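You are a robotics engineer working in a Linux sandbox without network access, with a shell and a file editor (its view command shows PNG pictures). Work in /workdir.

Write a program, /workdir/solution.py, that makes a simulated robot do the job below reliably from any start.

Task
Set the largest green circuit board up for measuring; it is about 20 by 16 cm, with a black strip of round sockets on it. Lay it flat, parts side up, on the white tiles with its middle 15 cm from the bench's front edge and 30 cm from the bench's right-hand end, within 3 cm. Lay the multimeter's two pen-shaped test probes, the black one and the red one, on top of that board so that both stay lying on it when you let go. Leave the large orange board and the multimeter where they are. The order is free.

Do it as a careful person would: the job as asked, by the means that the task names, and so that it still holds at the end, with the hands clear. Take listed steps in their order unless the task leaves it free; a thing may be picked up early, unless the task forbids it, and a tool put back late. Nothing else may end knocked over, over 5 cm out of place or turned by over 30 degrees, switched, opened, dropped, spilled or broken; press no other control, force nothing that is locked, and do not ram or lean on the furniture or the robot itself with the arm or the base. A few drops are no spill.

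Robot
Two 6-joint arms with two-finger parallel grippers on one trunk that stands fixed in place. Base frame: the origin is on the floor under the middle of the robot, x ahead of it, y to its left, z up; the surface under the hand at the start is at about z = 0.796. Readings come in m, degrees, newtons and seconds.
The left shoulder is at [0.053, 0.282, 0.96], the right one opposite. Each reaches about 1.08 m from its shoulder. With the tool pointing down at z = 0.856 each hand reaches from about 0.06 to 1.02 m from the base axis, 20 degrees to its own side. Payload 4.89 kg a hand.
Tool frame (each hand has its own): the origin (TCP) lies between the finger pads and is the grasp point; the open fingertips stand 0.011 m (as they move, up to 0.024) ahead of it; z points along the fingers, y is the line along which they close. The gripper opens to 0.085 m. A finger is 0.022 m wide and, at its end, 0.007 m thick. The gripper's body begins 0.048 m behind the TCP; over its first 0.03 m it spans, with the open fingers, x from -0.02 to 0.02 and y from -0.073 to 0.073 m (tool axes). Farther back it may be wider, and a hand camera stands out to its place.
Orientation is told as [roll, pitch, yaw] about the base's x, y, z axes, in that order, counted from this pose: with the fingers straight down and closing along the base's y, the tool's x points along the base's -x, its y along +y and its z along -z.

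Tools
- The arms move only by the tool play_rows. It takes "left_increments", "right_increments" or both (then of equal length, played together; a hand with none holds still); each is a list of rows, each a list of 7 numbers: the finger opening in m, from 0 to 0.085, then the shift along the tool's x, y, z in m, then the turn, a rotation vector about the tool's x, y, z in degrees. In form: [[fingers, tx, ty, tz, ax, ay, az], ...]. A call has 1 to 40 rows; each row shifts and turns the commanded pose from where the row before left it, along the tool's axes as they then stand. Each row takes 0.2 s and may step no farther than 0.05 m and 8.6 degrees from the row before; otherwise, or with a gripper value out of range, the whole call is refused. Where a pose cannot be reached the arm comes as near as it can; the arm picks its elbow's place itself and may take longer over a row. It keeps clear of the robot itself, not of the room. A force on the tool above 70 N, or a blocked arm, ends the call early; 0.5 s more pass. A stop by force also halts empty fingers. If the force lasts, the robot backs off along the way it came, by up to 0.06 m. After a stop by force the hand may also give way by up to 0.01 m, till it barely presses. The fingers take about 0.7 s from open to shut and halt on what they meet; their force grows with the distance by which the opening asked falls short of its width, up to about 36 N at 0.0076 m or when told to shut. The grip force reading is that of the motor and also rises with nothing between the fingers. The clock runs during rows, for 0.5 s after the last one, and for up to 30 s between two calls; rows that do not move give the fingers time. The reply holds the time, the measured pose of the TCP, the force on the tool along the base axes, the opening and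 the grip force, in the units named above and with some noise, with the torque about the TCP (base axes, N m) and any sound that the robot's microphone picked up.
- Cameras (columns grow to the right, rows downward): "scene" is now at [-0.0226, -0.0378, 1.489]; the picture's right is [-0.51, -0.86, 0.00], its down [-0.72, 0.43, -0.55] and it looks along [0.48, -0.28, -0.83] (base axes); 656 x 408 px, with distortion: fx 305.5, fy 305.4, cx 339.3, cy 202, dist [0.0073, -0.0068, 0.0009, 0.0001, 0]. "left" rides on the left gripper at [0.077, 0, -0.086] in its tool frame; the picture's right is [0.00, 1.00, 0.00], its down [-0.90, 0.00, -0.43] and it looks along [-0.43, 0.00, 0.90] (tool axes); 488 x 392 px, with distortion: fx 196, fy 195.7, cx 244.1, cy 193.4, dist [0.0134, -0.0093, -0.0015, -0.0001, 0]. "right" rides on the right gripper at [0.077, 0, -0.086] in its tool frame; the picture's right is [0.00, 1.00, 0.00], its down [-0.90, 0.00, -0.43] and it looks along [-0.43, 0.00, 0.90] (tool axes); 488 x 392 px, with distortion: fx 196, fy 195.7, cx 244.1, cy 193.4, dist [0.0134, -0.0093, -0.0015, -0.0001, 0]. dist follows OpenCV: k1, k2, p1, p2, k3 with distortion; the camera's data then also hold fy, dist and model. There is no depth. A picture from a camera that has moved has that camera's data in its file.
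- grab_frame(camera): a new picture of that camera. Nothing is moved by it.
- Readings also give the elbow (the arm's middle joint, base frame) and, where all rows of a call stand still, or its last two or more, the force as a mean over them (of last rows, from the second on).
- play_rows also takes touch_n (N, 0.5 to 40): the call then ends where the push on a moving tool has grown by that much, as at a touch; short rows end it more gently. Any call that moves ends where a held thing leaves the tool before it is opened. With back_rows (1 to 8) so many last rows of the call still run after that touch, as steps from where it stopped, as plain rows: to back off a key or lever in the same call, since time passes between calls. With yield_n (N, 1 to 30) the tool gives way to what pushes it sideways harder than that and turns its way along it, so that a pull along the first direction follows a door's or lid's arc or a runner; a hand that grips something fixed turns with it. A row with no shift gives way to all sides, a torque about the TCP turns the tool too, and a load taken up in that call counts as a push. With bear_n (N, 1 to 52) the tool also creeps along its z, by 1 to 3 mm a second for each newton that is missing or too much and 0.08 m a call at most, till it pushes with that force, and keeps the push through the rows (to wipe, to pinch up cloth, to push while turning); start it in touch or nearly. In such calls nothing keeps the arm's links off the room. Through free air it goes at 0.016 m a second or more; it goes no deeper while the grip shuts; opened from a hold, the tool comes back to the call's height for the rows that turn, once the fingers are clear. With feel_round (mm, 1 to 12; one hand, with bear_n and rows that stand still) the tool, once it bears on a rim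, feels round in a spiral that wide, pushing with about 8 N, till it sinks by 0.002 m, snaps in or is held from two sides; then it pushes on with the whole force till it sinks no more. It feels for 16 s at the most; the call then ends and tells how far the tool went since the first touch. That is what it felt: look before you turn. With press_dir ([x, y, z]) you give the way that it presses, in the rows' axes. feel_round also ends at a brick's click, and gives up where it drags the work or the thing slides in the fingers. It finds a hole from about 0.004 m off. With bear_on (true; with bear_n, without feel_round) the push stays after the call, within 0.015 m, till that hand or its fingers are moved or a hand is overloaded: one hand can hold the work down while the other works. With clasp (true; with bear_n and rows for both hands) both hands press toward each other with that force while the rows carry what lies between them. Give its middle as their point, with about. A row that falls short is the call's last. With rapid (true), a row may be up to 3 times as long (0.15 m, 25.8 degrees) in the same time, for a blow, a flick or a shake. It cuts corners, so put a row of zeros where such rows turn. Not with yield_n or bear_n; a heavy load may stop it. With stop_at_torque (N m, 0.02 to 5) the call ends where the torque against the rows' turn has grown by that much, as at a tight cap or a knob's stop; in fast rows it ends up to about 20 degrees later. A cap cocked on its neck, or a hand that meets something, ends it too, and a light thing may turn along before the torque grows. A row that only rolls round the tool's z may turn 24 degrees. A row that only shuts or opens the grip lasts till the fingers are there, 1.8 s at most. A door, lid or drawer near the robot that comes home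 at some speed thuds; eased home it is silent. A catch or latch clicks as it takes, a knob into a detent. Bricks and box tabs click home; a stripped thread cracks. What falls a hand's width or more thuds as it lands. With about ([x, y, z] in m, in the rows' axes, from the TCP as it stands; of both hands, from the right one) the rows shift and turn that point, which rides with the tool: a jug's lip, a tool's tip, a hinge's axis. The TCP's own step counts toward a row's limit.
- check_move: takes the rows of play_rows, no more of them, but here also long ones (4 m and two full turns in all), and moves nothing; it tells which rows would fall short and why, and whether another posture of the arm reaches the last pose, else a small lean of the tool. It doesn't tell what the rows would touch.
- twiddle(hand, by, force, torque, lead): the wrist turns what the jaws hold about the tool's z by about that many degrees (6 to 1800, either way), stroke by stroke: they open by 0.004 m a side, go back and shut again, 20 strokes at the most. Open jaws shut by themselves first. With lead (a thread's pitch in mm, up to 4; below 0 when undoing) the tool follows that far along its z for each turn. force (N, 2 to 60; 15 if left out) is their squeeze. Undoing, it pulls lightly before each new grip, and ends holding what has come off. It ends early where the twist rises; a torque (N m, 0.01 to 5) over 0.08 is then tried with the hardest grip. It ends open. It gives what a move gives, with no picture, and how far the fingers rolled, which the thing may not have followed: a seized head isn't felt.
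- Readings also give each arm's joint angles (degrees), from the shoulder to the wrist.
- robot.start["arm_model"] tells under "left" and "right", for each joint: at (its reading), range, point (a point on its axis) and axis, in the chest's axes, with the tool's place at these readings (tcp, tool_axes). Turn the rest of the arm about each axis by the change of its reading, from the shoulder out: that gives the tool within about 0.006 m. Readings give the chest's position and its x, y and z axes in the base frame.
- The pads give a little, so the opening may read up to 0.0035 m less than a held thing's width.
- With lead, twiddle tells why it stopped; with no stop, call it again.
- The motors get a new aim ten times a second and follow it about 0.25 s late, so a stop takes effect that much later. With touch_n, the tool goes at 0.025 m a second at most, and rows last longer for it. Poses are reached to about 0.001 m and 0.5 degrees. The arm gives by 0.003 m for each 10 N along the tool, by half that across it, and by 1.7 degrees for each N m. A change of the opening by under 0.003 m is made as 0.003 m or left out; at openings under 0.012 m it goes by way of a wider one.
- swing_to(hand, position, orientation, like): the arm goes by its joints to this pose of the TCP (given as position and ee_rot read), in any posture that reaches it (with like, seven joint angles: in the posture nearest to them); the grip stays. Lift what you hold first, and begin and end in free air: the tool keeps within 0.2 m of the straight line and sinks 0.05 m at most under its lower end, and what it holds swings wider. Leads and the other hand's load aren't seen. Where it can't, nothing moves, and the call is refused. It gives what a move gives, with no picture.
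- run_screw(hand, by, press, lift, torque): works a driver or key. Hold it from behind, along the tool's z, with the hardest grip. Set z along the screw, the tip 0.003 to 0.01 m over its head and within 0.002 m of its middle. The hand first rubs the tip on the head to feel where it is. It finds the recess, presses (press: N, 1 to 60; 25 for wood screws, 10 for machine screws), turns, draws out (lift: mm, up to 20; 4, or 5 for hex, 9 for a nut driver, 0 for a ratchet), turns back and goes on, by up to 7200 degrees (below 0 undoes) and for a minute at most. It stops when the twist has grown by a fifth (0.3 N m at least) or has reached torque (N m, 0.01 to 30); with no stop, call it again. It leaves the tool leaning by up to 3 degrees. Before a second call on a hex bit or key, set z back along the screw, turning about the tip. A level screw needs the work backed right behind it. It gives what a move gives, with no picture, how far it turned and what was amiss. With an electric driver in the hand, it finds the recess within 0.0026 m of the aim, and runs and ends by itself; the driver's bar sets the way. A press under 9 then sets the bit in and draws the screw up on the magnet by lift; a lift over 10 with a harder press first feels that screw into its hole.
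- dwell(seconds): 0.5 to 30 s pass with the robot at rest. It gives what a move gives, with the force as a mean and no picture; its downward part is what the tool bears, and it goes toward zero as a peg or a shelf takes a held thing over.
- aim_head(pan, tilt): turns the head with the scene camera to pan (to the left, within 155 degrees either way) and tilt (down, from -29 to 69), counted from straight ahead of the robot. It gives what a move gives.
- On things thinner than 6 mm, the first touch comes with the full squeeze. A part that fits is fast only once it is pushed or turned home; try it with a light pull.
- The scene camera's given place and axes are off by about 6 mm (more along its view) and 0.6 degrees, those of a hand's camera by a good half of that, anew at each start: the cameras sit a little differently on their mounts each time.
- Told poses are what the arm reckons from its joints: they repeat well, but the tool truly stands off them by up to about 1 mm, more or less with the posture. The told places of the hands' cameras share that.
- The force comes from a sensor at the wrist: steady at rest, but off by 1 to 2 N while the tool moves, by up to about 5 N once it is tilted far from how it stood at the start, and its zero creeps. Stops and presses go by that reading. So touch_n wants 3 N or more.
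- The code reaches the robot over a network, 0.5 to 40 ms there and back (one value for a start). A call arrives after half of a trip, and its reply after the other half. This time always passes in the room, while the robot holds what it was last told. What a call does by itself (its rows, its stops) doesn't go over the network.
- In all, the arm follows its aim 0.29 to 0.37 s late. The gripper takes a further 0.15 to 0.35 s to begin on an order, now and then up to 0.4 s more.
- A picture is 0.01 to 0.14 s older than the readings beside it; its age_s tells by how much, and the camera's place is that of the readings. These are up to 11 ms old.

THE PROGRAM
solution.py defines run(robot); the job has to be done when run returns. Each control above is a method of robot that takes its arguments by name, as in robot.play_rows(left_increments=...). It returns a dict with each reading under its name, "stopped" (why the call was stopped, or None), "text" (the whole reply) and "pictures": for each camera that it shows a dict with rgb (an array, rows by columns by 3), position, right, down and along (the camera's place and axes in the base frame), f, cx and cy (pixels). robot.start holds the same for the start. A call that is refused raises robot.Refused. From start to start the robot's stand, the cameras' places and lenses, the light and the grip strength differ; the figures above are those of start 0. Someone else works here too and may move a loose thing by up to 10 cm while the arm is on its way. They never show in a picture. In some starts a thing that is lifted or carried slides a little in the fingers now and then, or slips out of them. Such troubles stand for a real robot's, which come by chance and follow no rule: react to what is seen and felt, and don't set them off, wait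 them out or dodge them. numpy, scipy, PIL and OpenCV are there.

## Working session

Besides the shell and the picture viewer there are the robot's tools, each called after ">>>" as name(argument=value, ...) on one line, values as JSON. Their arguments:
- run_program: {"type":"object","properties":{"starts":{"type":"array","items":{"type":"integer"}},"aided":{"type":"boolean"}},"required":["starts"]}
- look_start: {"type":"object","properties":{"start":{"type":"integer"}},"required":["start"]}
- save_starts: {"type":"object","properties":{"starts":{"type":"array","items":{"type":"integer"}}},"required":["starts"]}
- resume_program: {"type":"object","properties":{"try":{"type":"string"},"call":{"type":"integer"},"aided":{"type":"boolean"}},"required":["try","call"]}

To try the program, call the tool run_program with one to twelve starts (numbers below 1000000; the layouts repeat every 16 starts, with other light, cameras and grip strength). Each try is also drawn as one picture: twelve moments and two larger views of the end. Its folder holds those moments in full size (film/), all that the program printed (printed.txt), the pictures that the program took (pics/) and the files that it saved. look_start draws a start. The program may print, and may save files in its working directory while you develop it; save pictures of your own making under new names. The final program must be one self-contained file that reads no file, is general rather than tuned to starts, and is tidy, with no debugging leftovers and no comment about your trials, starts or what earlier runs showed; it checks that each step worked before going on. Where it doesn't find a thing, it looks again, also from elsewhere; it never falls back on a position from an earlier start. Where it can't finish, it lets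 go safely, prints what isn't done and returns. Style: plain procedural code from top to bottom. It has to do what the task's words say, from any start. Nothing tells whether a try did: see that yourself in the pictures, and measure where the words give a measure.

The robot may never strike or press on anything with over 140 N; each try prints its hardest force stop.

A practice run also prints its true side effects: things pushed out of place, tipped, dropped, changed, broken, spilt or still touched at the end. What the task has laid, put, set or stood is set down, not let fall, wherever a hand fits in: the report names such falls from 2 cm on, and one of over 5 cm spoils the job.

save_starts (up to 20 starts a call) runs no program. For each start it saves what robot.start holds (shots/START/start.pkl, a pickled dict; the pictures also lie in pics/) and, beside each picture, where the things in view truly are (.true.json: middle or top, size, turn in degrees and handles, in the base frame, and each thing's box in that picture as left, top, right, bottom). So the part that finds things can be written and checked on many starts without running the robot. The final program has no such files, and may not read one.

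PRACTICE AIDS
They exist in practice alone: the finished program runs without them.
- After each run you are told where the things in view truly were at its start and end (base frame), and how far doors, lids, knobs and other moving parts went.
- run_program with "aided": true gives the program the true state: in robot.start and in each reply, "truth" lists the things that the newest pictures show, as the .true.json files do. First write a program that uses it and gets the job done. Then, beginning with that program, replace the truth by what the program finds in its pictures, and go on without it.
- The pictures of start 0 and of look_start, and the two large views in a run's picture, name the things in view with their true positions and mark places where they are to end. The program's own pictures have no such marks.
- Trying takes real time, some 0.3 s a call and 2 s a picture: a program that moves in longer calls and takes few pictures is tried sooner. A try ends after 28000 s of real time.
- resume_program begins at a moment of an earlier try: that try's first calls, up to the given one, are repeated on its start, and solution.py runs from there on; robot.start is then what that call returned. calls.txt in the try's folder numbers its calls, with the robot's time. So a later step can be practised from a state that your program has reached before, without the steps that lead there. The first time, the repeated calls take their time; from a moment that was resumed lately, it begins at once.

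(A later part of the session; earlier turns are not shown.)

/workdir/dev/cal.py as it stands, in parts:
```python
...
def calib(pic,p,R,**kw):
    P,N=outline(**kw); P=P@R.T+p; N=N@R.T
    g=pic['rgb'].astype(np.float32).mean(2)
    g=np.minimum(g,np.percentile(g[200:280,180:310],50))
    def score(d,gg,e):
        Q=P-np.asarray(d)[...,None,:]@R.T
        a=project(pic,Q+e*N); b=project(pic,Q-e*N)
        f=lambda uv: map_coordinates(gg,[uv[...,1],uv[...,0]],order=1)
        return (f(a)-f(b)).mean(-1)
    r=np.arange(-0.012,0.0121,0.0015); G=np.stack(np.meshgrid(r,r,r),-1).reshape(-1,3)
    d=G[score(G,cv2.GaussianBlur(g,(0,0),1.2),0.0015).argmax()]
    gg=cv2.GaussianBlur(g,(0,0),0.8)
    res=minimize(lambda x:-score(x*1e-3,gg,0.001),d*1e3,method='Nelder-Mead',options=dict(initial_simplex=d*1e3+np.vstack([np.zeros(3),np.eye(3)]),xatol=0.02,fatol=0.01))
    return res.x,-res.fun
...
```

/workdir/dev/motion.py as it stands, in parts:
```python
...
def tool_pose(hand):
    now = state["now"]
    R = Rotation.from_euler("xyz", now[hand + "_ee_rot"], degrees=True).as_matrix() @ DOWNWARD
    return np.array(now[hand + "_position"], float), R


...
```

View /tmp/z.png

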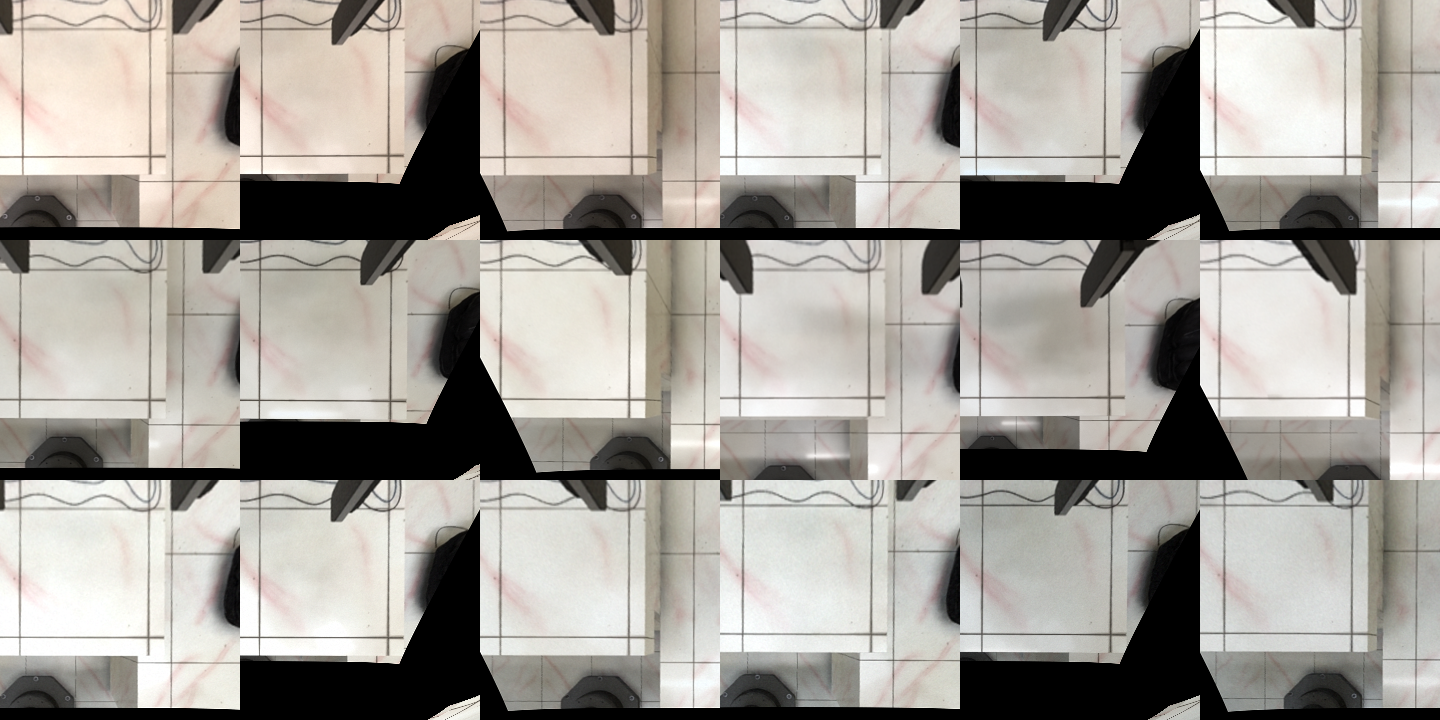

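```bash
cd /workdir; cat > dev/head.py <<'E'
"""Lay the green main board on the tiles near the bench's corner and both test probes on top of it."""
import cv2
import numpy as np
from scipy.ndimage import map_coordinates
from scipy.optimize import least_squares, minimize
from scipy.spatial.transform import Rotation

BENCH_Z = 0.796
FROM_FRONT, FROM_RIGHT = 0.15, 0.30
UP = np.array([0.0, 0.0, 1.0])
DOWNWARD = np.diag([-1.0, 1.0, -1.0])

OPEN, PROBE_OPEN, PROBE_RELEASE = 0.085, 0.021, 0.016
PAD_HALF_WIDTH, PAD_THICKNESS = 0.011, 0.0075

# The board's own frame lies in the middle of its top face: u along the long side, v away from the socket
# side, the third axis up. A part is (u, v, height, length, width, round, colour, colour round it), in mm.
BOARD_SIZE = np.array([0.194, 0.150])
BOARD_THICKNESS = 0.0016
GREEN, BLACK, METAL, COPPER = (55, 105, 70), (28, 28, 28), (190, 185, 180), (165, 140, 120)
SOCKETS = [(-23.4, -26.9, 17.4, 8.8, 8.8, True, (165, 85, 90), BLACK),
           (-7.9, -26.6, 17.4, 8.8, 8.8, True, (190, 185, 180), BLACK),
           (7.6, -26.0, 17.4, 8.8, 8.8, True, (165, 85, 90), BLACK),
           (21.7, -25.3, 17.4, 8.8, 8.8, True, (115, 130, 150), BLACK),
           (36.7, -24.6, 17.4, 8.8, 8.8, True, (160, 150, 70), BLACK)]
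MARKS = SOCKETS + [(-40.0, -19.0, 0.0, 11.0, 40.0, False, (190, 190, 190), GREEN),
                   (32.0, 32.8, 7.0, 28.8, 28.8, False, (170, 165, 165), GREEN),
                   (-2.7, 14.4, 2.0, 8.5, 9.5, False, (75, 170, 150), BLACK),
                   (10.7, 35.4, 2.0, 7.5, 7.5, False, METAL, GREEN),
                   (36.0, -60.0, 0.0, 11.0, 8.5, True, (50, 130, 200), GREEN),
                   (73.0, 0.0, 0.0, 6.0, 6.0, True, (205, 170, 85), GREEN),
                   (73.0, -16.0, 0.0, 6.0, 6.0, True, (205, 170, 85), GREEN),
                   (-83.5, 41.0, 0.0, 9.0, 9.0, True, COPPER, GREEN),
                   (59.5, 56.0, 0.0, 9.0, 9.0, True, COPPER, GREEN),
                   (83.0, 58.0, 0.0, 9.0, 9.0, True, COPPER, GREEN),
                   (83.0, 40.5, 0.0, 9.0, 9.0, True, COPPER, GREEN),
                   (-38.5, -54.8, 4.0, 17.6, 17.6, False, METAL, GREEN),
                   (63.4, -47.2, 8.0, 22.0, 19.7, False, METAL, GREEN)]
DARK_PARTS = [(7.2, -26.0, 9.0, 75.0, 16.0, False, BLACK, GREEN),
              (-20.2, -8.1, 8.0, 14.4, 6.7, False, BLACK, GREEN),
              (1.8, -5.8, 8.0, 10.5, 11.5, False, BLACK, GREEN),
              (65.0, -24.4, 12.0, 10.0, 10.0, True, BLACK, GREEN)]
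STRIP_MIDDLE, STRIP_TURN, STRIP_LENGTH = np.array([0.007, -0.026, 0.0]), 2.3, 0.076

# A probe's plastic handle; its own x points to the needle, and the finger guard sits at GUARD_AT.
HANDLE_LENGTH, HANDLE_RADIUS, GUARD_AT, GUARD_RADIUS = 0.093, 0.0045, 0.031, 0.007
# Flat stretches of the board with room for a probe and the fingers: u, v (m) and the probe's heading.
PROBE_BEDS = {"black": (-0.031, 0.016, 195.0), "red": (-0.012, 0.051, 190.0)}

state = {}


def turn(axis, degrees):
    return Rotation.from_rotvec(np.radians(degrees) * np.asarray(axis, float)).as_matrix()


def heading(direction):
    return np.degrees(np.arctan2(direction[1], direction[0]))


def tip_reach(gap):
    """How far the fingertips stand ahead of the TCP: they swing forward as they shut."""
    return 0.024 - 0.013 * (gap / OPEN) ** 2.5


E
cat > dev/see.py <<'E'
# ---------------------------------------------------------------- pictures

def project(pic, points):
    d = np.asarray(points, float) - pic["position"]
    depth = np.maximum(d @ pic["along"], 1e-3)
    x, y = np.clip(d @ pic["right"] / depth, -1.6, 1.6), np.clip(d @ pic["down"] / depth, -1.6, 1.6)
    k1, k2, p1, p2, k3 = pic.get("dist", np.zeros(5))
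    r2 = x * x + y * y
    k = 1 + r2 * (k1 + r2 * (k2 + r2 * k3))
    u = x * k + 2 * p1 * x * y + p2 * (r2 + 2 * x * x)
    v = y * k + p1 * (r2 + 2 * y * y) + 2 * p2 * x * y
    return np.stack([u * pic["f"] + pic["cx"], v * pic.get("fy", pic["f"]) + pic["cy"]], -1)


def free_of_gripper(pic, p, R, gap):
    """Mask of the pixels that the hand's own gripper does not hide."""
    free = np.ones(pic["rgb"].shape[:2], np.uint8)
    tip = tip_reach(gap)
    boxes = [((-0.03, 0.024), (-0.045, 0.045), (-0.07, -0.046))]
    for side in (-1, 1):
        inner = side * (gap / 2 - 0.001)
        boxes.append(((-0.012, 0.012), (inner, side * (gap / 2 + 0.011)), (tip - 0.04, tip + 0.002)))
        boxes.append(((-0.014, 0.02), (inner, side * 0.09), (-0.06, tip - 0.024)))
    for box in boxes:
        corners = np.stack(np.meshgrid(*box), -1).reshape(-1, 3) @ R.T + p
        cv2.fillConvexPoly(free, cv2.convexHull(project(pic, corners).astype(np.int32)), 0)
    return free


def plane_grid(half_x, half_y, cell):
    xs, ys = (np.arange(-round(half / cell), round(half / cell) + 1) * cell for half in (half_x, half_y))
    return np.meshgrid(xs, ys)


def flatten(pic, origin, axes, half_x, half_y, cell):
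    """The picture as it lies on a plane (columns along axes[:, 0], rows along axes[:, 1]), and where it is valid."""
    x, y = plane_grid(half_x, half_y, cell)
    uv = project(pic, origin + x[..., None] * axes[:, 0] + y[..., None] * axes[:, 1]).astype(np.float32)
    image = cv2.remap(pic["colour"], uv, None, cv2.INTER_LINEAR, borderMode=cv2.BORDER_REPLICATE)
    return image, cv2.remap(pic["free"], uv, None, cv2.INTER_NEAREST) > 0


def peak(score):
    """Column and row of a map's maximum, between the cells, and its value."""
    row, col = np.unravel_index(score.argmax(), score.shape)
    place = np.array([col, row], float)
    if 0 < row < score.shape[0] - 1 and 0 < col < score.shape[1] - 1:
        for i, (a, b, c) in enumerate((score[row, col - 1:col + 2], score[row - 1:row + 2, col])):
            place[i] += 0.5 * (a - c) / min(a - 2 * b + c, -1e-9)
    return place, score[row, col]


def camera_shift(pic, p, R, gap):
    """How far a hand camera sits off its told place (tool axes), from the open pads' outline against the tiles."""
    w, g, t, z = PAD_HALF_WIDTH, gap / 2, PAD_THICKNESS, tip_reach(gap)
    edges = [((w, g + 0.0015, z), (w, g + t - 0.0015, z), (0, 0, 1)),
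             ((w - 0.003, g, z), (-w + 0.006, g, z), (0, -1, 0)),
             ((w, g + t, z - 0.002), (w, g + t, z - 0.011), (0, 1, 0)),
             ((-w, g, z - 0.006), (-w, g, z - 0.024), (0, -1, 0))]
    mirrors = np.array([[1, -1, 1], [1, 1, 1]])
    points = np.vstack([np.linspace(a, b, 5) * m for m in mirrors for a, b, _ in edges])
    outward = np.vstack([np.tile(n, (5, 1)) * m for m in mirrors for _, _, n in edges])
    grey = cv2.GaussianBlur(pic["rgb"].astype(np.float32).mean(2), (0, 0), 1.0)
    grey = np.minimum(grey / np.median(grey), 1.0)

    def contrast(shift):
        inner, outer = (project(pic, (points + s * outward - shift[..., None, :]) @ R.T + p) for s in (-0.001, 0.001))
        inner, outer = (map_coordinates(grey, [uv[..., 1], uv[..., 0]], order=1) for uv in (inner, outer))
        return (outer - inner).mean(-1)

    steps = np.arange(-0.012, 0.0121, 0.0012)
    shifts = np.stack(np.meshgrid(steps, steps, steps), -1).reshape(-1, 3)
    first = shifts[contrast(shifts).argmax()]
    simplex = first + 0.001 * np.vstack([np.zeros(3), np.eye(3)])
    best = minimize(lambda s: -contrast(s), first, method="Nelder-Mead", options={"initial_simplex": simplex, "xatol": 2e-5})
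    return best.x, -best.fun


# ---------------------------------------------------------------- the bench's corner

def edge_steps(pic, origin, axes, half, cell):
    """Steps in brightness across the plane's two axes, with thin lines such as joints and leads taken out."""
    image, valid = flatten(pic, origin, axes, half, half, cell)
    level = np.log(cv2.GaussianBlur(image.mean(2), (0, 0), 0.7) + 20)
    level = cv2.morphologyEx(level, cv2.MORPH_CLOSE, np.ones((7, 7)))
    valid = cv2.erode(valid.astype(np.uint8), np.ones((9, 9)))
    kernel = np.array([[-1, -1, 0, 1, 1]], np.float32) / 2
    return [np.clip(cv2.filter2D(level, -1, k), 0, cap) * valid / cap for k, cap in ((kernel, 0.15), (kernel.T, 0.06))]


def see_corner(pics):
    """The bench's front right corner and its axes (inward, leftward). Only edges at the top's height agree in all views."""
    origin = np.mean([pic["position"] for pic in pics], 0)
    origin[2] = BENCH_Z
    half, cell, length = 0.45, 0.002, 100
    arm = np.r_[np.zeros(length), np.ones(length + 1)].astype(np.float32)[None] / (length + 1)
    best = (0.0, None, None)
    for yaw in np.arange(-12.0, 12.1, 1.5):
        axes = turn(UP, yaw)
        views = np.array([edge_steps(pic, origin, axes, half, cell) for pic in pics])
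        front, end = np.sort(views, 0)[-2]
        front = cv2.filter2D(front, -1, arm.T, borderType=cv2.BORDER_CONSTANT)
        end = cv2.filter2D(end, -1, arm, borderType=cv2.BORDER_CONSTANT)
        place, score = peak(cv2.GaussianBlur(front * end, (0, 0), 1.0))
        if score > best[0]:
            best = (score, origin + axes[:, :2] @ (place * cell - half), axes)
    state["dbg"] = best[0]
    return best[1:] if best[0] > 0.15 else None


# ---------------------------------------------------------------- the board

def covers(part, u, v, margin=0.0):
    """Which of the points u, v (mm, board frame) lie on a part."""
    a, b = (u - part[0]) / (part[3] / 2 + margin), (v - part[1]) / (part[4] / 2 + margin)
    return a * a + b * b < 1 if part[5] else np.maximum(abs(a), abs(b)) < 1


def board_guesses(pic):
    """Places where a drawing of the whole board fits the picture best, at any heading."""
    cell, half = 0.003, 0.45
    x, y = plane_grid(0.105, 0.105, cell)
    drawings = []
    for yaw in range(0, 360, 6):
        u, v, _ = np.moveaxis(np.stack([x, y, 0 * x], -1) @ turn(UP, yaw) * 1000, -1, 0)
        drawing = np.full(x.shape + (3,), GREEN, np.float32)
        for part in DARK_PARTS + MARKS:
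            drawing[covers(part, u, v)] = part[6]
        inside = (abs(u) < BOARD_SIZE[0] * 500) & (abs(v) < BOARD_SIZE[1] * 500)
        detail = np.log(cv2.GaussianBlur(drawing.mean(2), (0, 0), 0.9) + 20)
        detail = (detail - detail[inside].mean()) * inside
        drawings.append((yaw, detail / np.linalg.norm(detail), inside.astype(np.float32) / inside.sum()))
    guesses = []
    for height in (0.005, 0.02, 0.035):
        origin = np.r_[pic["position"][:2], BENCH_Z + height]
        image, valid = flatten(pic, origin, np.eye(3), half, half, cell / 2)
        image = cv2.GaussianBlur(image, (0, 0), 1.5)[::2, ::2]
        valid = valid[::2, ::2]
        green = ((image[..., 1] > 1.12 * image[..., 0]) & (image[..., 1] > 1.05 * image[..., 2]) & valid).astype(np.float32)
        if green.sum() < 500:
            continue
        level = np.log(image.mean(2) + 20)
        level = (level - np.median(level[green > 0])) * valid
        found = []
        for yaw, detail, inside in drawings:
            mean, square, share = (cv2.filter2D(m, -1, inside) for m in (level, level * level, green))
            spread = np.sqrt(np.maximum(square - mean * mean, 0.02) * np.count_nonzero(inside))
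            place, score = peak(cv2.filter2D(level, -1, detail) / spread * np.minimum(share, 0.6) / 0.6)
            found.append((score, origin + np.r_[place * cell - half, -0.003], turn(UP, yaw)))
        guesses += sorted(found, key=lambda g: -g[0])[:2]
    return [g[1:] for g in sorted(guesses, key=lambda g: -g[0]) if g[0] > 0.2]


def match_marks(pic, origin, axes, reach):
    """The marks seen within reach of where the pose puts them: their numbers and their pixels."""
    cell = 0.00075
    blur = max(0.0009, 0.7 * np.linalg.norm(origin - pic["position"]) / pic["f"]) / cell
    numbers, pixels = [], []
    for number, part in enumerate(MARKS):
        half = np.array(part[3:5]) / 2000 + 0.003
        x, y = plane_grid(*half, cell)
        shape = cv2.GaussianBlur(covers(part, x * 1000 + part[0], y * 1000 + part[1]).astype(np.float32), (0, 0), blur)
        drawing = (shape[..., None] * part[6] + (1 - shape[..., None]) * part[7]).astype(np.float32)
        middle = origin + axes @ np.array(part[:3]) / 1000
        image, valid = flatten(pic, middle, axes, *(half + reach), cell)
        scores = cv2.matchTemplate(image, drawing, cv2.TM_CCOEFF_NORMED)
        hidden = cv2.matchTemplate((~valid).astype(np.float32), shape / shape.sum(), cv2.TM_CCORR)
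        place, score = peak(scores)
        offset = (place - (np.array(scores.shape[::-1]) - 1) / 2) * cell
        if score > 0.55 and np.abs(offset).max() < reach - cell and hidden[round(place[1]), round(place[0])] < 0.05:
            numbers.append(number)
            pixels.append(project(pic, middle + axes[:, :2] @ offset))
    return np.array(numbers, int), np.array(pixels)


def fit_board(pic, origin, axes):
    """The board's pose, refined from a guess by its marks; None unless enough of them agree."""
    for reach, slack in ((0.009, 0.0015), (0.005, 0.001), (0.003, 0.0006)):
        numbers, pixels = match_marks(pic, origin, axes, reach)
        if len(numbers) < 6:
            return None
        marks = np.array([MARKS[n][:3] for n in numbers]) / 1000
        scale = np.linalg.norm(origin - pic["position"]) / pic["f"]

        def misfit(x):
            moved = Rotation.from_rotvec(x[3:]).as_matrix() @ axes
            errors = (project(pic, origin + x[:3] + marks @ moved.T) - pixels) * scale
            return np.r_[errors.ravel(), x[3:5] * 0.004]

        fit = least_squares(misfit, np.zeros(6), loss="cauchy", f_scale=slack, x_scale=[1, 1, 1, 10, 10, 10])
        origin, axes = origin + fit.x[:3], Rotation.from_rotvec(fit.x[3:]).as_matrix() @ axes
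    agree = np.linalg.norm(fit.fun[:-2].reshape(-1, 2), axis=1) < max(0.0015, scale)
    state["dbg"] = (numbers[agree], pixels[agree])
    enough = agree.sum() >= 8 and (numbers[agree] < len(SOCKETS)).sum() >= 3
    return (origin, axes) if enough and axes[2, 2] > 0.7 else None


def see_board(pic, expected=None):
    """The board's middle and axes, or None. The expected pose only saves the search."""
    board = expected and fit_board(pic, *expected)
    for guess in [] if board else board_guesses(pic):
        board = board or fit_board(pic, *guess)
    return board or None


E
cat > dev/ev.py <<'E'
import sys,pickle,time,glob,os
exec(open('/workdir/dev/head.py').read()); exec(open('/workdir/dev/see.py').read())
def pose_of(now,h):
    return np.array(now[h+'_position']),Rotation.from_euler("xyz", now[h + "_ee_rot"], degrees=True).as_matrix() @ DOWNWARD
def load(f,h='left',shift=np.zeros(3),white=np.ones(3)):
    pic,T,now=pickle.load(open(f,'rb')); p,R=pose_of(now,h)
    pic=dict(pic); pic['position']=pic['position']+R@shift
    pic['colour']=(pic['rgb']*white).astype(np.float32); pic['free']=free_of_gripper(pic,p,R,now[h+'_finger_gap'])
    return pic,T,(p,R,now[h+'_finger_gap'])
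def calibrated(d):
    pic,T,a=load(d+'/cal.pkl'); s,c=camera_shift(pic,*a)
    m=np.median(pic['rgb'][100:200,150:340].reshape(-1,3),0)
    return s,m.mean()/m,c
E
cat > dev/t.py <<'E'
exec(open('dev/ev.py').read())
np.set_printoptions(precision=1,suppress=True,linewidth=200)
for d in sorted(glob.glob('runs/007_*')):
    L=[load(f'{d}/r{i}.pkl','right') for i in range(3)]
    top=np.array([l[1] for l in L if 'tiled bench' in l[1]][0]['tiled bench']['top'])
    t=time.time(); c=see_corner([l[0] for l in L])
    s,w,q=calibrated(d)
    print(d,(c[0]-top+[0.4375,0.745,0])*1e3,heading(c[1][:,0]),round(state['dbg'],2),round(time.time()-t,1),s*1e3,w.round(2)*100,round(q,2))
    for n in ['over','near0','hover0','down0','lift0','above0','placed0','black_above0','red_placed0','end']:
        if not os.path.exists(f'{d}/{n}.pkl'): continue
        pic,T,_=load(f'{d}/{n}.pkl','left',s,w)
        t=time.time(); b=see_board(pic); tb=T['green main board']
        if b is None: print('  ',n,None); continue
        if d[-1] in '07': print('  ',n,(b[0]-tb['centre']+[0,0,0.0078])*1e3,round(heading(b[1][:,0])-tb['yaw'],1),np.degrees(b[1][:2,2]),len(state['dbg'][0]),round(time.time()-t,1))
E
python3 dev/t.py
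```

```text
runs/007_start0 [ 1.6 -2.8  0. ] 0.0 0.76 1.6 [ 4.6 -1.3 -1.6] [ 91. 102. 109.] 0.41
   over [-2.  -1.8 -0.2] 0.1 [0.1 0.8] 16 2.3
   near0 [-0.8 -2.1  0.3] 0.2 [-0.   0.8] 16 2.3
   hover0 [-0.8 -2.3  0.7] 0.2 [0.2 0.4] 15 2.2
   down0 [-0.4 -1.5 -0.4] -0.7 [-0.3  1.5] 10 2.4
   lift0 [-0.6 -1.6 -0.8] -0.4 [0.6 1.6] 9 2.4
   above0 [-1.9 -1.6  0.1] -0.5 [5.6 1.4] 10 2.3
   placed0 [-1.5 -0.8  0.2] -0.6 [0.1 0.6] 17 2.4
   black_above0 None
   red_placed0 None
   end [-1.4 -1.1 -0.1] -0.7 [0.2 0.9] 15 2.3
runs/007_start2 [-4.7 -3.1  0. ] 0.0 0.76 1.5 [-3.5  0.8 13.5] [ 96.  99. 105.] 0.41
   above0 None
   black_above0 None
   red_placed0 None
runs/007_start3 [-0.1 -0.1  0. ] 0.0 0.62 1.6 [ 2.2  0.2 -0.8] [ 98.  99. 103.] 0.35
   black_above0 None
   red_placed0 None
runs/007_start6 [0.8 6.2 0. ] 0.0 0.69 1.5 [ 5.4  2.8 -1.5] [ 93. 101. 108.] 0.42
   down0 None
   lift0 None
   black_above0 None
   red_placed0 None
runs/007_start7 [-2.1 -0.3  0. ] 0.0 0.7 1.5 [ 2.1 -1.8  2.2] [ 98. 100. 102.] 0.39
   over [-0.1 -0.   1.8] 0.3 [-0.4  0.8] 16 2.3
   near0 [ 0.3 -0.9  0.2] 0.4 [-0.7  0.8] 17 2.3
   hover0 [ 0.3 -1.1  0. ] 0.3 [-0.4  0.3] 14 2.2
   down0 [ 0.1 -0.3 -0.8] -0.3 [-0.6  1.4] 9 2.3
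   lift0 None
   above0 [ 0.  -0.5 -1.2] -0.3 [-0.9  1.4] 8 2.3
   placed0 [0.5 0.2 0.1] 0.4 [-0.6  0.5] 17 2.2
   black_above0 None
   red_placed0 None
   end [0.6 0.1 0. ] 0.2 [-0.4  1. ] 16 2.3
runs/007_start9 [ 6.  -4.9  0. ] 0.0 0.74 1.6 [ 2.9 -0.3 -3. ] [ 99.  99. 102.] 0.41
   black_above0 None
   red_placed0 None
```

```bash
cd /workdir; cat > dev/ba.py <<'E'
exec(open('dev/ev.py').read())
np.set_printoptions(precision=1,suppress=True,linewidth=200)
obs=[]
def tb(T):
    t=T['green main board']; return np.array(t['centre'])-[0,0,0.0078],turn(UP,t['yaw'])
for d in sorted(glob.glob('runs/007_*')):
    s,w,q=calibrated(d); out=[]
    for n in ['over','near0','hover0','down0','placed0','placed1','end']:
        if not os.path.exists(f'{d}/{n}.pkl'): continue
        pic,T,_=load(f'{d}/{n}.pkl','left',s,w)
        o,B=tb(T); b=fit_board(pic,o,B)
        if b is None: continue
        out.append(f"{n} {(b[0]-o)*1e3}")
        if n!='over': obs.append((pic,b,*state['dbg']))
    print(d[-6:],s*1e3,*out)
# oblique views give the heights
a=np.radians(25.5); Ct=np.array([[0,1,0],[-np.cos(a),0,-np.sin(a)],[-np.sin(a),0,np.cos(a)]]).T
for i in range(1,12):
    pic=dict(pickle.load(open(f'runs/004_start5/b{i}.pkl','rb'))[0]); R=np.array([pic['right'],pic['down'],pic['along']]).T@Ct.T; p=pic['position']-R@[0.077,0,-0.086]
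    pic['colour']=pic['rgb'].astype(np.float32); pic['free']=free_of_gripper(pic,p,R,0.085)
    b=fit_board(pic,np.array([0.95,0.03,0.8266]),turn(UP,-93))
    if b: obs.append((pic,b,*state['dbg']))
M0=np.array([m[:3] for m in MARKS],float); nm=len(M0)
def f(x):
    M=M0+x[:nm*3].reshape(-1,3); r=[]
    for k,(pic,b,num,pix) in enumerate(obs):
        y=x[nm*3+4*k:nm*3+4*k+4]
        r.append((project(pic,b[0]+y[:3]*1e-3+M[num]*1e-3@turn(UP,heading(b[1][:,0])+y[3]).T)-pix).ravel())
    flat=M0[:,2]==0
    r.append((x[:nm*3].reshape(-1,3)*np.where(flat[:,None],[0.3,0.3,10],0.1)).ravel())
    return np.concatenate(r)
res=least_squares(f,np.zeros(nm*3+4*len(obs)),loss='soft_l1',f_scale=0.3,max_nfev=15)
print(len(obs),np.median(abs(res.fun)))
cnt=np.bincount(np.concatenate([o[2] for o in obs]),minlength=nm)
for m0,m,c in zip(M0,M0+res.x[:nm*3].reshape(-1,3),cnt): print(m0,m,c)
E
python3 dev/ba.py
```

```text
start0 [ 4.6 -1.3 -1.6] over [-2.  -1.8 -0.2] near0 [-0.8 -2.1  0.3] hover0 [-0.8 -2.3  0.7] down0 [-0.4 -1.5 -0.4] placed0 [-1.5 -0.8  0.2] end [-1.4 -1.1 -0.1]
start2 [-3.5  0.8 13.5] over [-2.  -2.3 -0.1] near0 [-0.9 -1.5 -0.2] hover0 [-0.8 -1.3  0.7] down0 [-0.7 -1.6 -0.4] placed1 [-0.7 -1.   0. ] end [-0.9 -0.6 -0. ]
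start3 [ 2.2  0.2 -0.8] over [0.4 0.3 0.8] near0 [ 0.1 -0.7 -0.5] hover0 [-0.2 -1.2  0.2] down0 [-0.3 -0.4 -1.3] placed0 [ 0.1 -0.1 -0.3] end [-0.2 -0.3 -0.6]
start6 [ 5.4  2.8 -1.5] over [ 0.1 -1.   0.7] near0 [-0.5 -1.  -0.3] hover0 [-0.4 -1.2 -0.4] placed0 [-0.4 -0.1 -0.4] end [-0.4 -0.3 -0.9]
start7 [ 2.1 -1.8  2.2] over [-0.1 -0.   1.8] near0 [ 0.3 -0.9  0.2] hover0 [ 0.3 -1.1  0. ] down0 [ 0.1 -0.3 -0.7] placed0 [0.5 0.2 0.1] end [0.6 0.1 0. ]
start9 [ 2.9 -0.3 -3. ] over [-0.4 -0.1  1.2] near0 [-0.1 -0.9 -0.1] hover0 [-0.2 -1.   0.5] down0 [-0.2 -1.5 -0.8] placed0 [-0.5 -0.5  0.2] end [-0.4 -0.8 -0. ]
37 0.07958649597136969
[-23.4 -26.9  17.4] [-23.6 -27.4  15.4] 31
[ -7.9 -26.6  17.4] [ -8.6 -26.9  15.9] 37
[  7.6 -26.   17.4] [  7.1 -26.4  15.6] 37
[ 21.7 -25.3  17.4] [ 21.3 -25.7  15.9] 36
[ 36.7 -24.6  17.4] [ 36.5 -25.1  16.2] 33
[-40. -19.   0.] [-40.4 -18.9   0. ] 32
[32.  32.8  7. ] [31.9 32.3  6.7] 32
[-2.7 14.4  2. ] [-3.  14.   1.4] 31
[10.7 35.4  2. ] [10.  35.2  1.2] 37
[ 36. -60.   0.] [ 36.1 -59.6  -0. ] 31
[73.  0.  0.] [72.9  0.1 -0. ] 37
[ 73. -16.   0.] [ 73.1 -15.8   0. ] 21
[-83.5  41.    0. ] [-83.4  40.8   0. ] 6
[59.5 56.   0. ] [59.7 55.7  0. ] 33
[83. 58.  0.] [83.1 57.8 -0. ] 36
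[83.  40.5  0. ] [83.4 40.8  0. ] 32
[-38.5 -54.8   4. ] [-39.  -55.    3.8] 32
[ 63.4 -47.2   8. ] [ 63.4 -47.7   7. ] 20
```

```bash
cd /workdir; python3 - <<'E'
import re
s=open('dev/head.py').read()
for a,b in [("-23.4, -26.9, 17.4","-23.6, -27.4, 15.9"),("-7.9, -26.6, 17.4","-8.6, -26.9, 15.9"),("7.6, -26.0, 17.4","7.1, -26.4, 15.9"),("21.7, -25.3, 17.4","21.3, -25.7, 15.9"),("36.7, -24.6, 17.4","36.5, -25.1, 15.9"),
("-40.0, -19.0, 0.0","-40.4, -18.9, 0.0"),("32.0, 32.8, 7.0","31.9, 32.3, 6.7"),("-2.7, 14.4, 2.0","-3.0, 14.0, 1.4"),("10.7, 35.4, 2.0","10.0, 35.2, 1.2"),("36.0, -60.0","36.1, -59.6"),("59.5, 56.0","59.7, 55.7"),("83.0, 58.0","83.1, 57.8"),("83.0, 40.5","83.4, 40.8"),("-38.5, -54.8, 4.0","-39.0, -55.0, 3.8"),("63.4, -47.2, 8.0","63.4, -47.7, 7.0"),("7.2, -26.0, 9.0","6.6, -26.3, 8.0"),("[0.007, -0.026, 0.0]","[0.0066, -0.0263, 0.0]")]:
    assert a in s,a; s=s.replace(a,b)
open('dev/head.py','w').write(s)
s=open('dev/see.py').read()
s=s.replace("np.meshgrid(steps, steps, steps)","np.meshgrid(steps, steps, 1.6 * steps)")
open('dev/see.py','w').write(s)
E
cat > dev/t.py <<'E'
exec(open('dev/ev.py').read())
np.set_printoptions(precision=1,suppress=True,linewidth=200)
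ims=[]
for d,n in [('007_start2','black_above0'),('007_start6','lift0'),('007_start7','lift0'),('007_start6','red_placed0'),('007_start0','red_above0'),('007_start0','above0'),('007_start2','end'),('007_start6','end'),('007_start9','red_hover0')]:
    d='runs/'+d; s,w,q=calibrated(d)
    pic,T,_=load(f'{d}/{n}.pkl','left',s,w); t=T['green main board']
    num,pix=match_marks(pic,np.array(t['centre'])-[0,0,0.0078],turn(UP,t['yaw']),0.005)
    im=np.clip(pic['colour'][...,::-1]*1.2,0,255).astype(np.uint8).copy(); im[pic['free']==0,2]=120
    for k,p in zip(num,pix): cv2.circle(im,tuple(p.astype(int)),2,(255,0,255),-1)
    print(d,n,num,t['tilt']); ims.append(im)
cv2.imwrite('/tmp/z.png',np.vstack([np.hstack(ims[i:i+3]) for i in (0,3,6)]))
E
python3 dev/t.py
```

```text
runs/007_start2 black_above0 [ 0  5 16] 0
runs/007_start6 lift0 [ 1  2  3  6  7  8 10] 1
runs/007_start7 lift0 [ 1  2  3  7  8 10 15] 1
runs/007_start6 red_placed0 [ 0  1  5 16] 0
runs/007_start0 red_above0 [ 5 16] 0
runs/007_start0 above0 [ 1  2  3  4  6  7  8 10 13 14 15] 6
runs/007_start2 end [ 0  1  2  3  4  5  6  8  9 10 11 13 14 15 16 17] 0
runs/007_start6 end [ 0  1  2  3  4  5  6  8  9 10 11 14 15 16 17] 0
runs/007_start9 red_hover0 [] 0
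```

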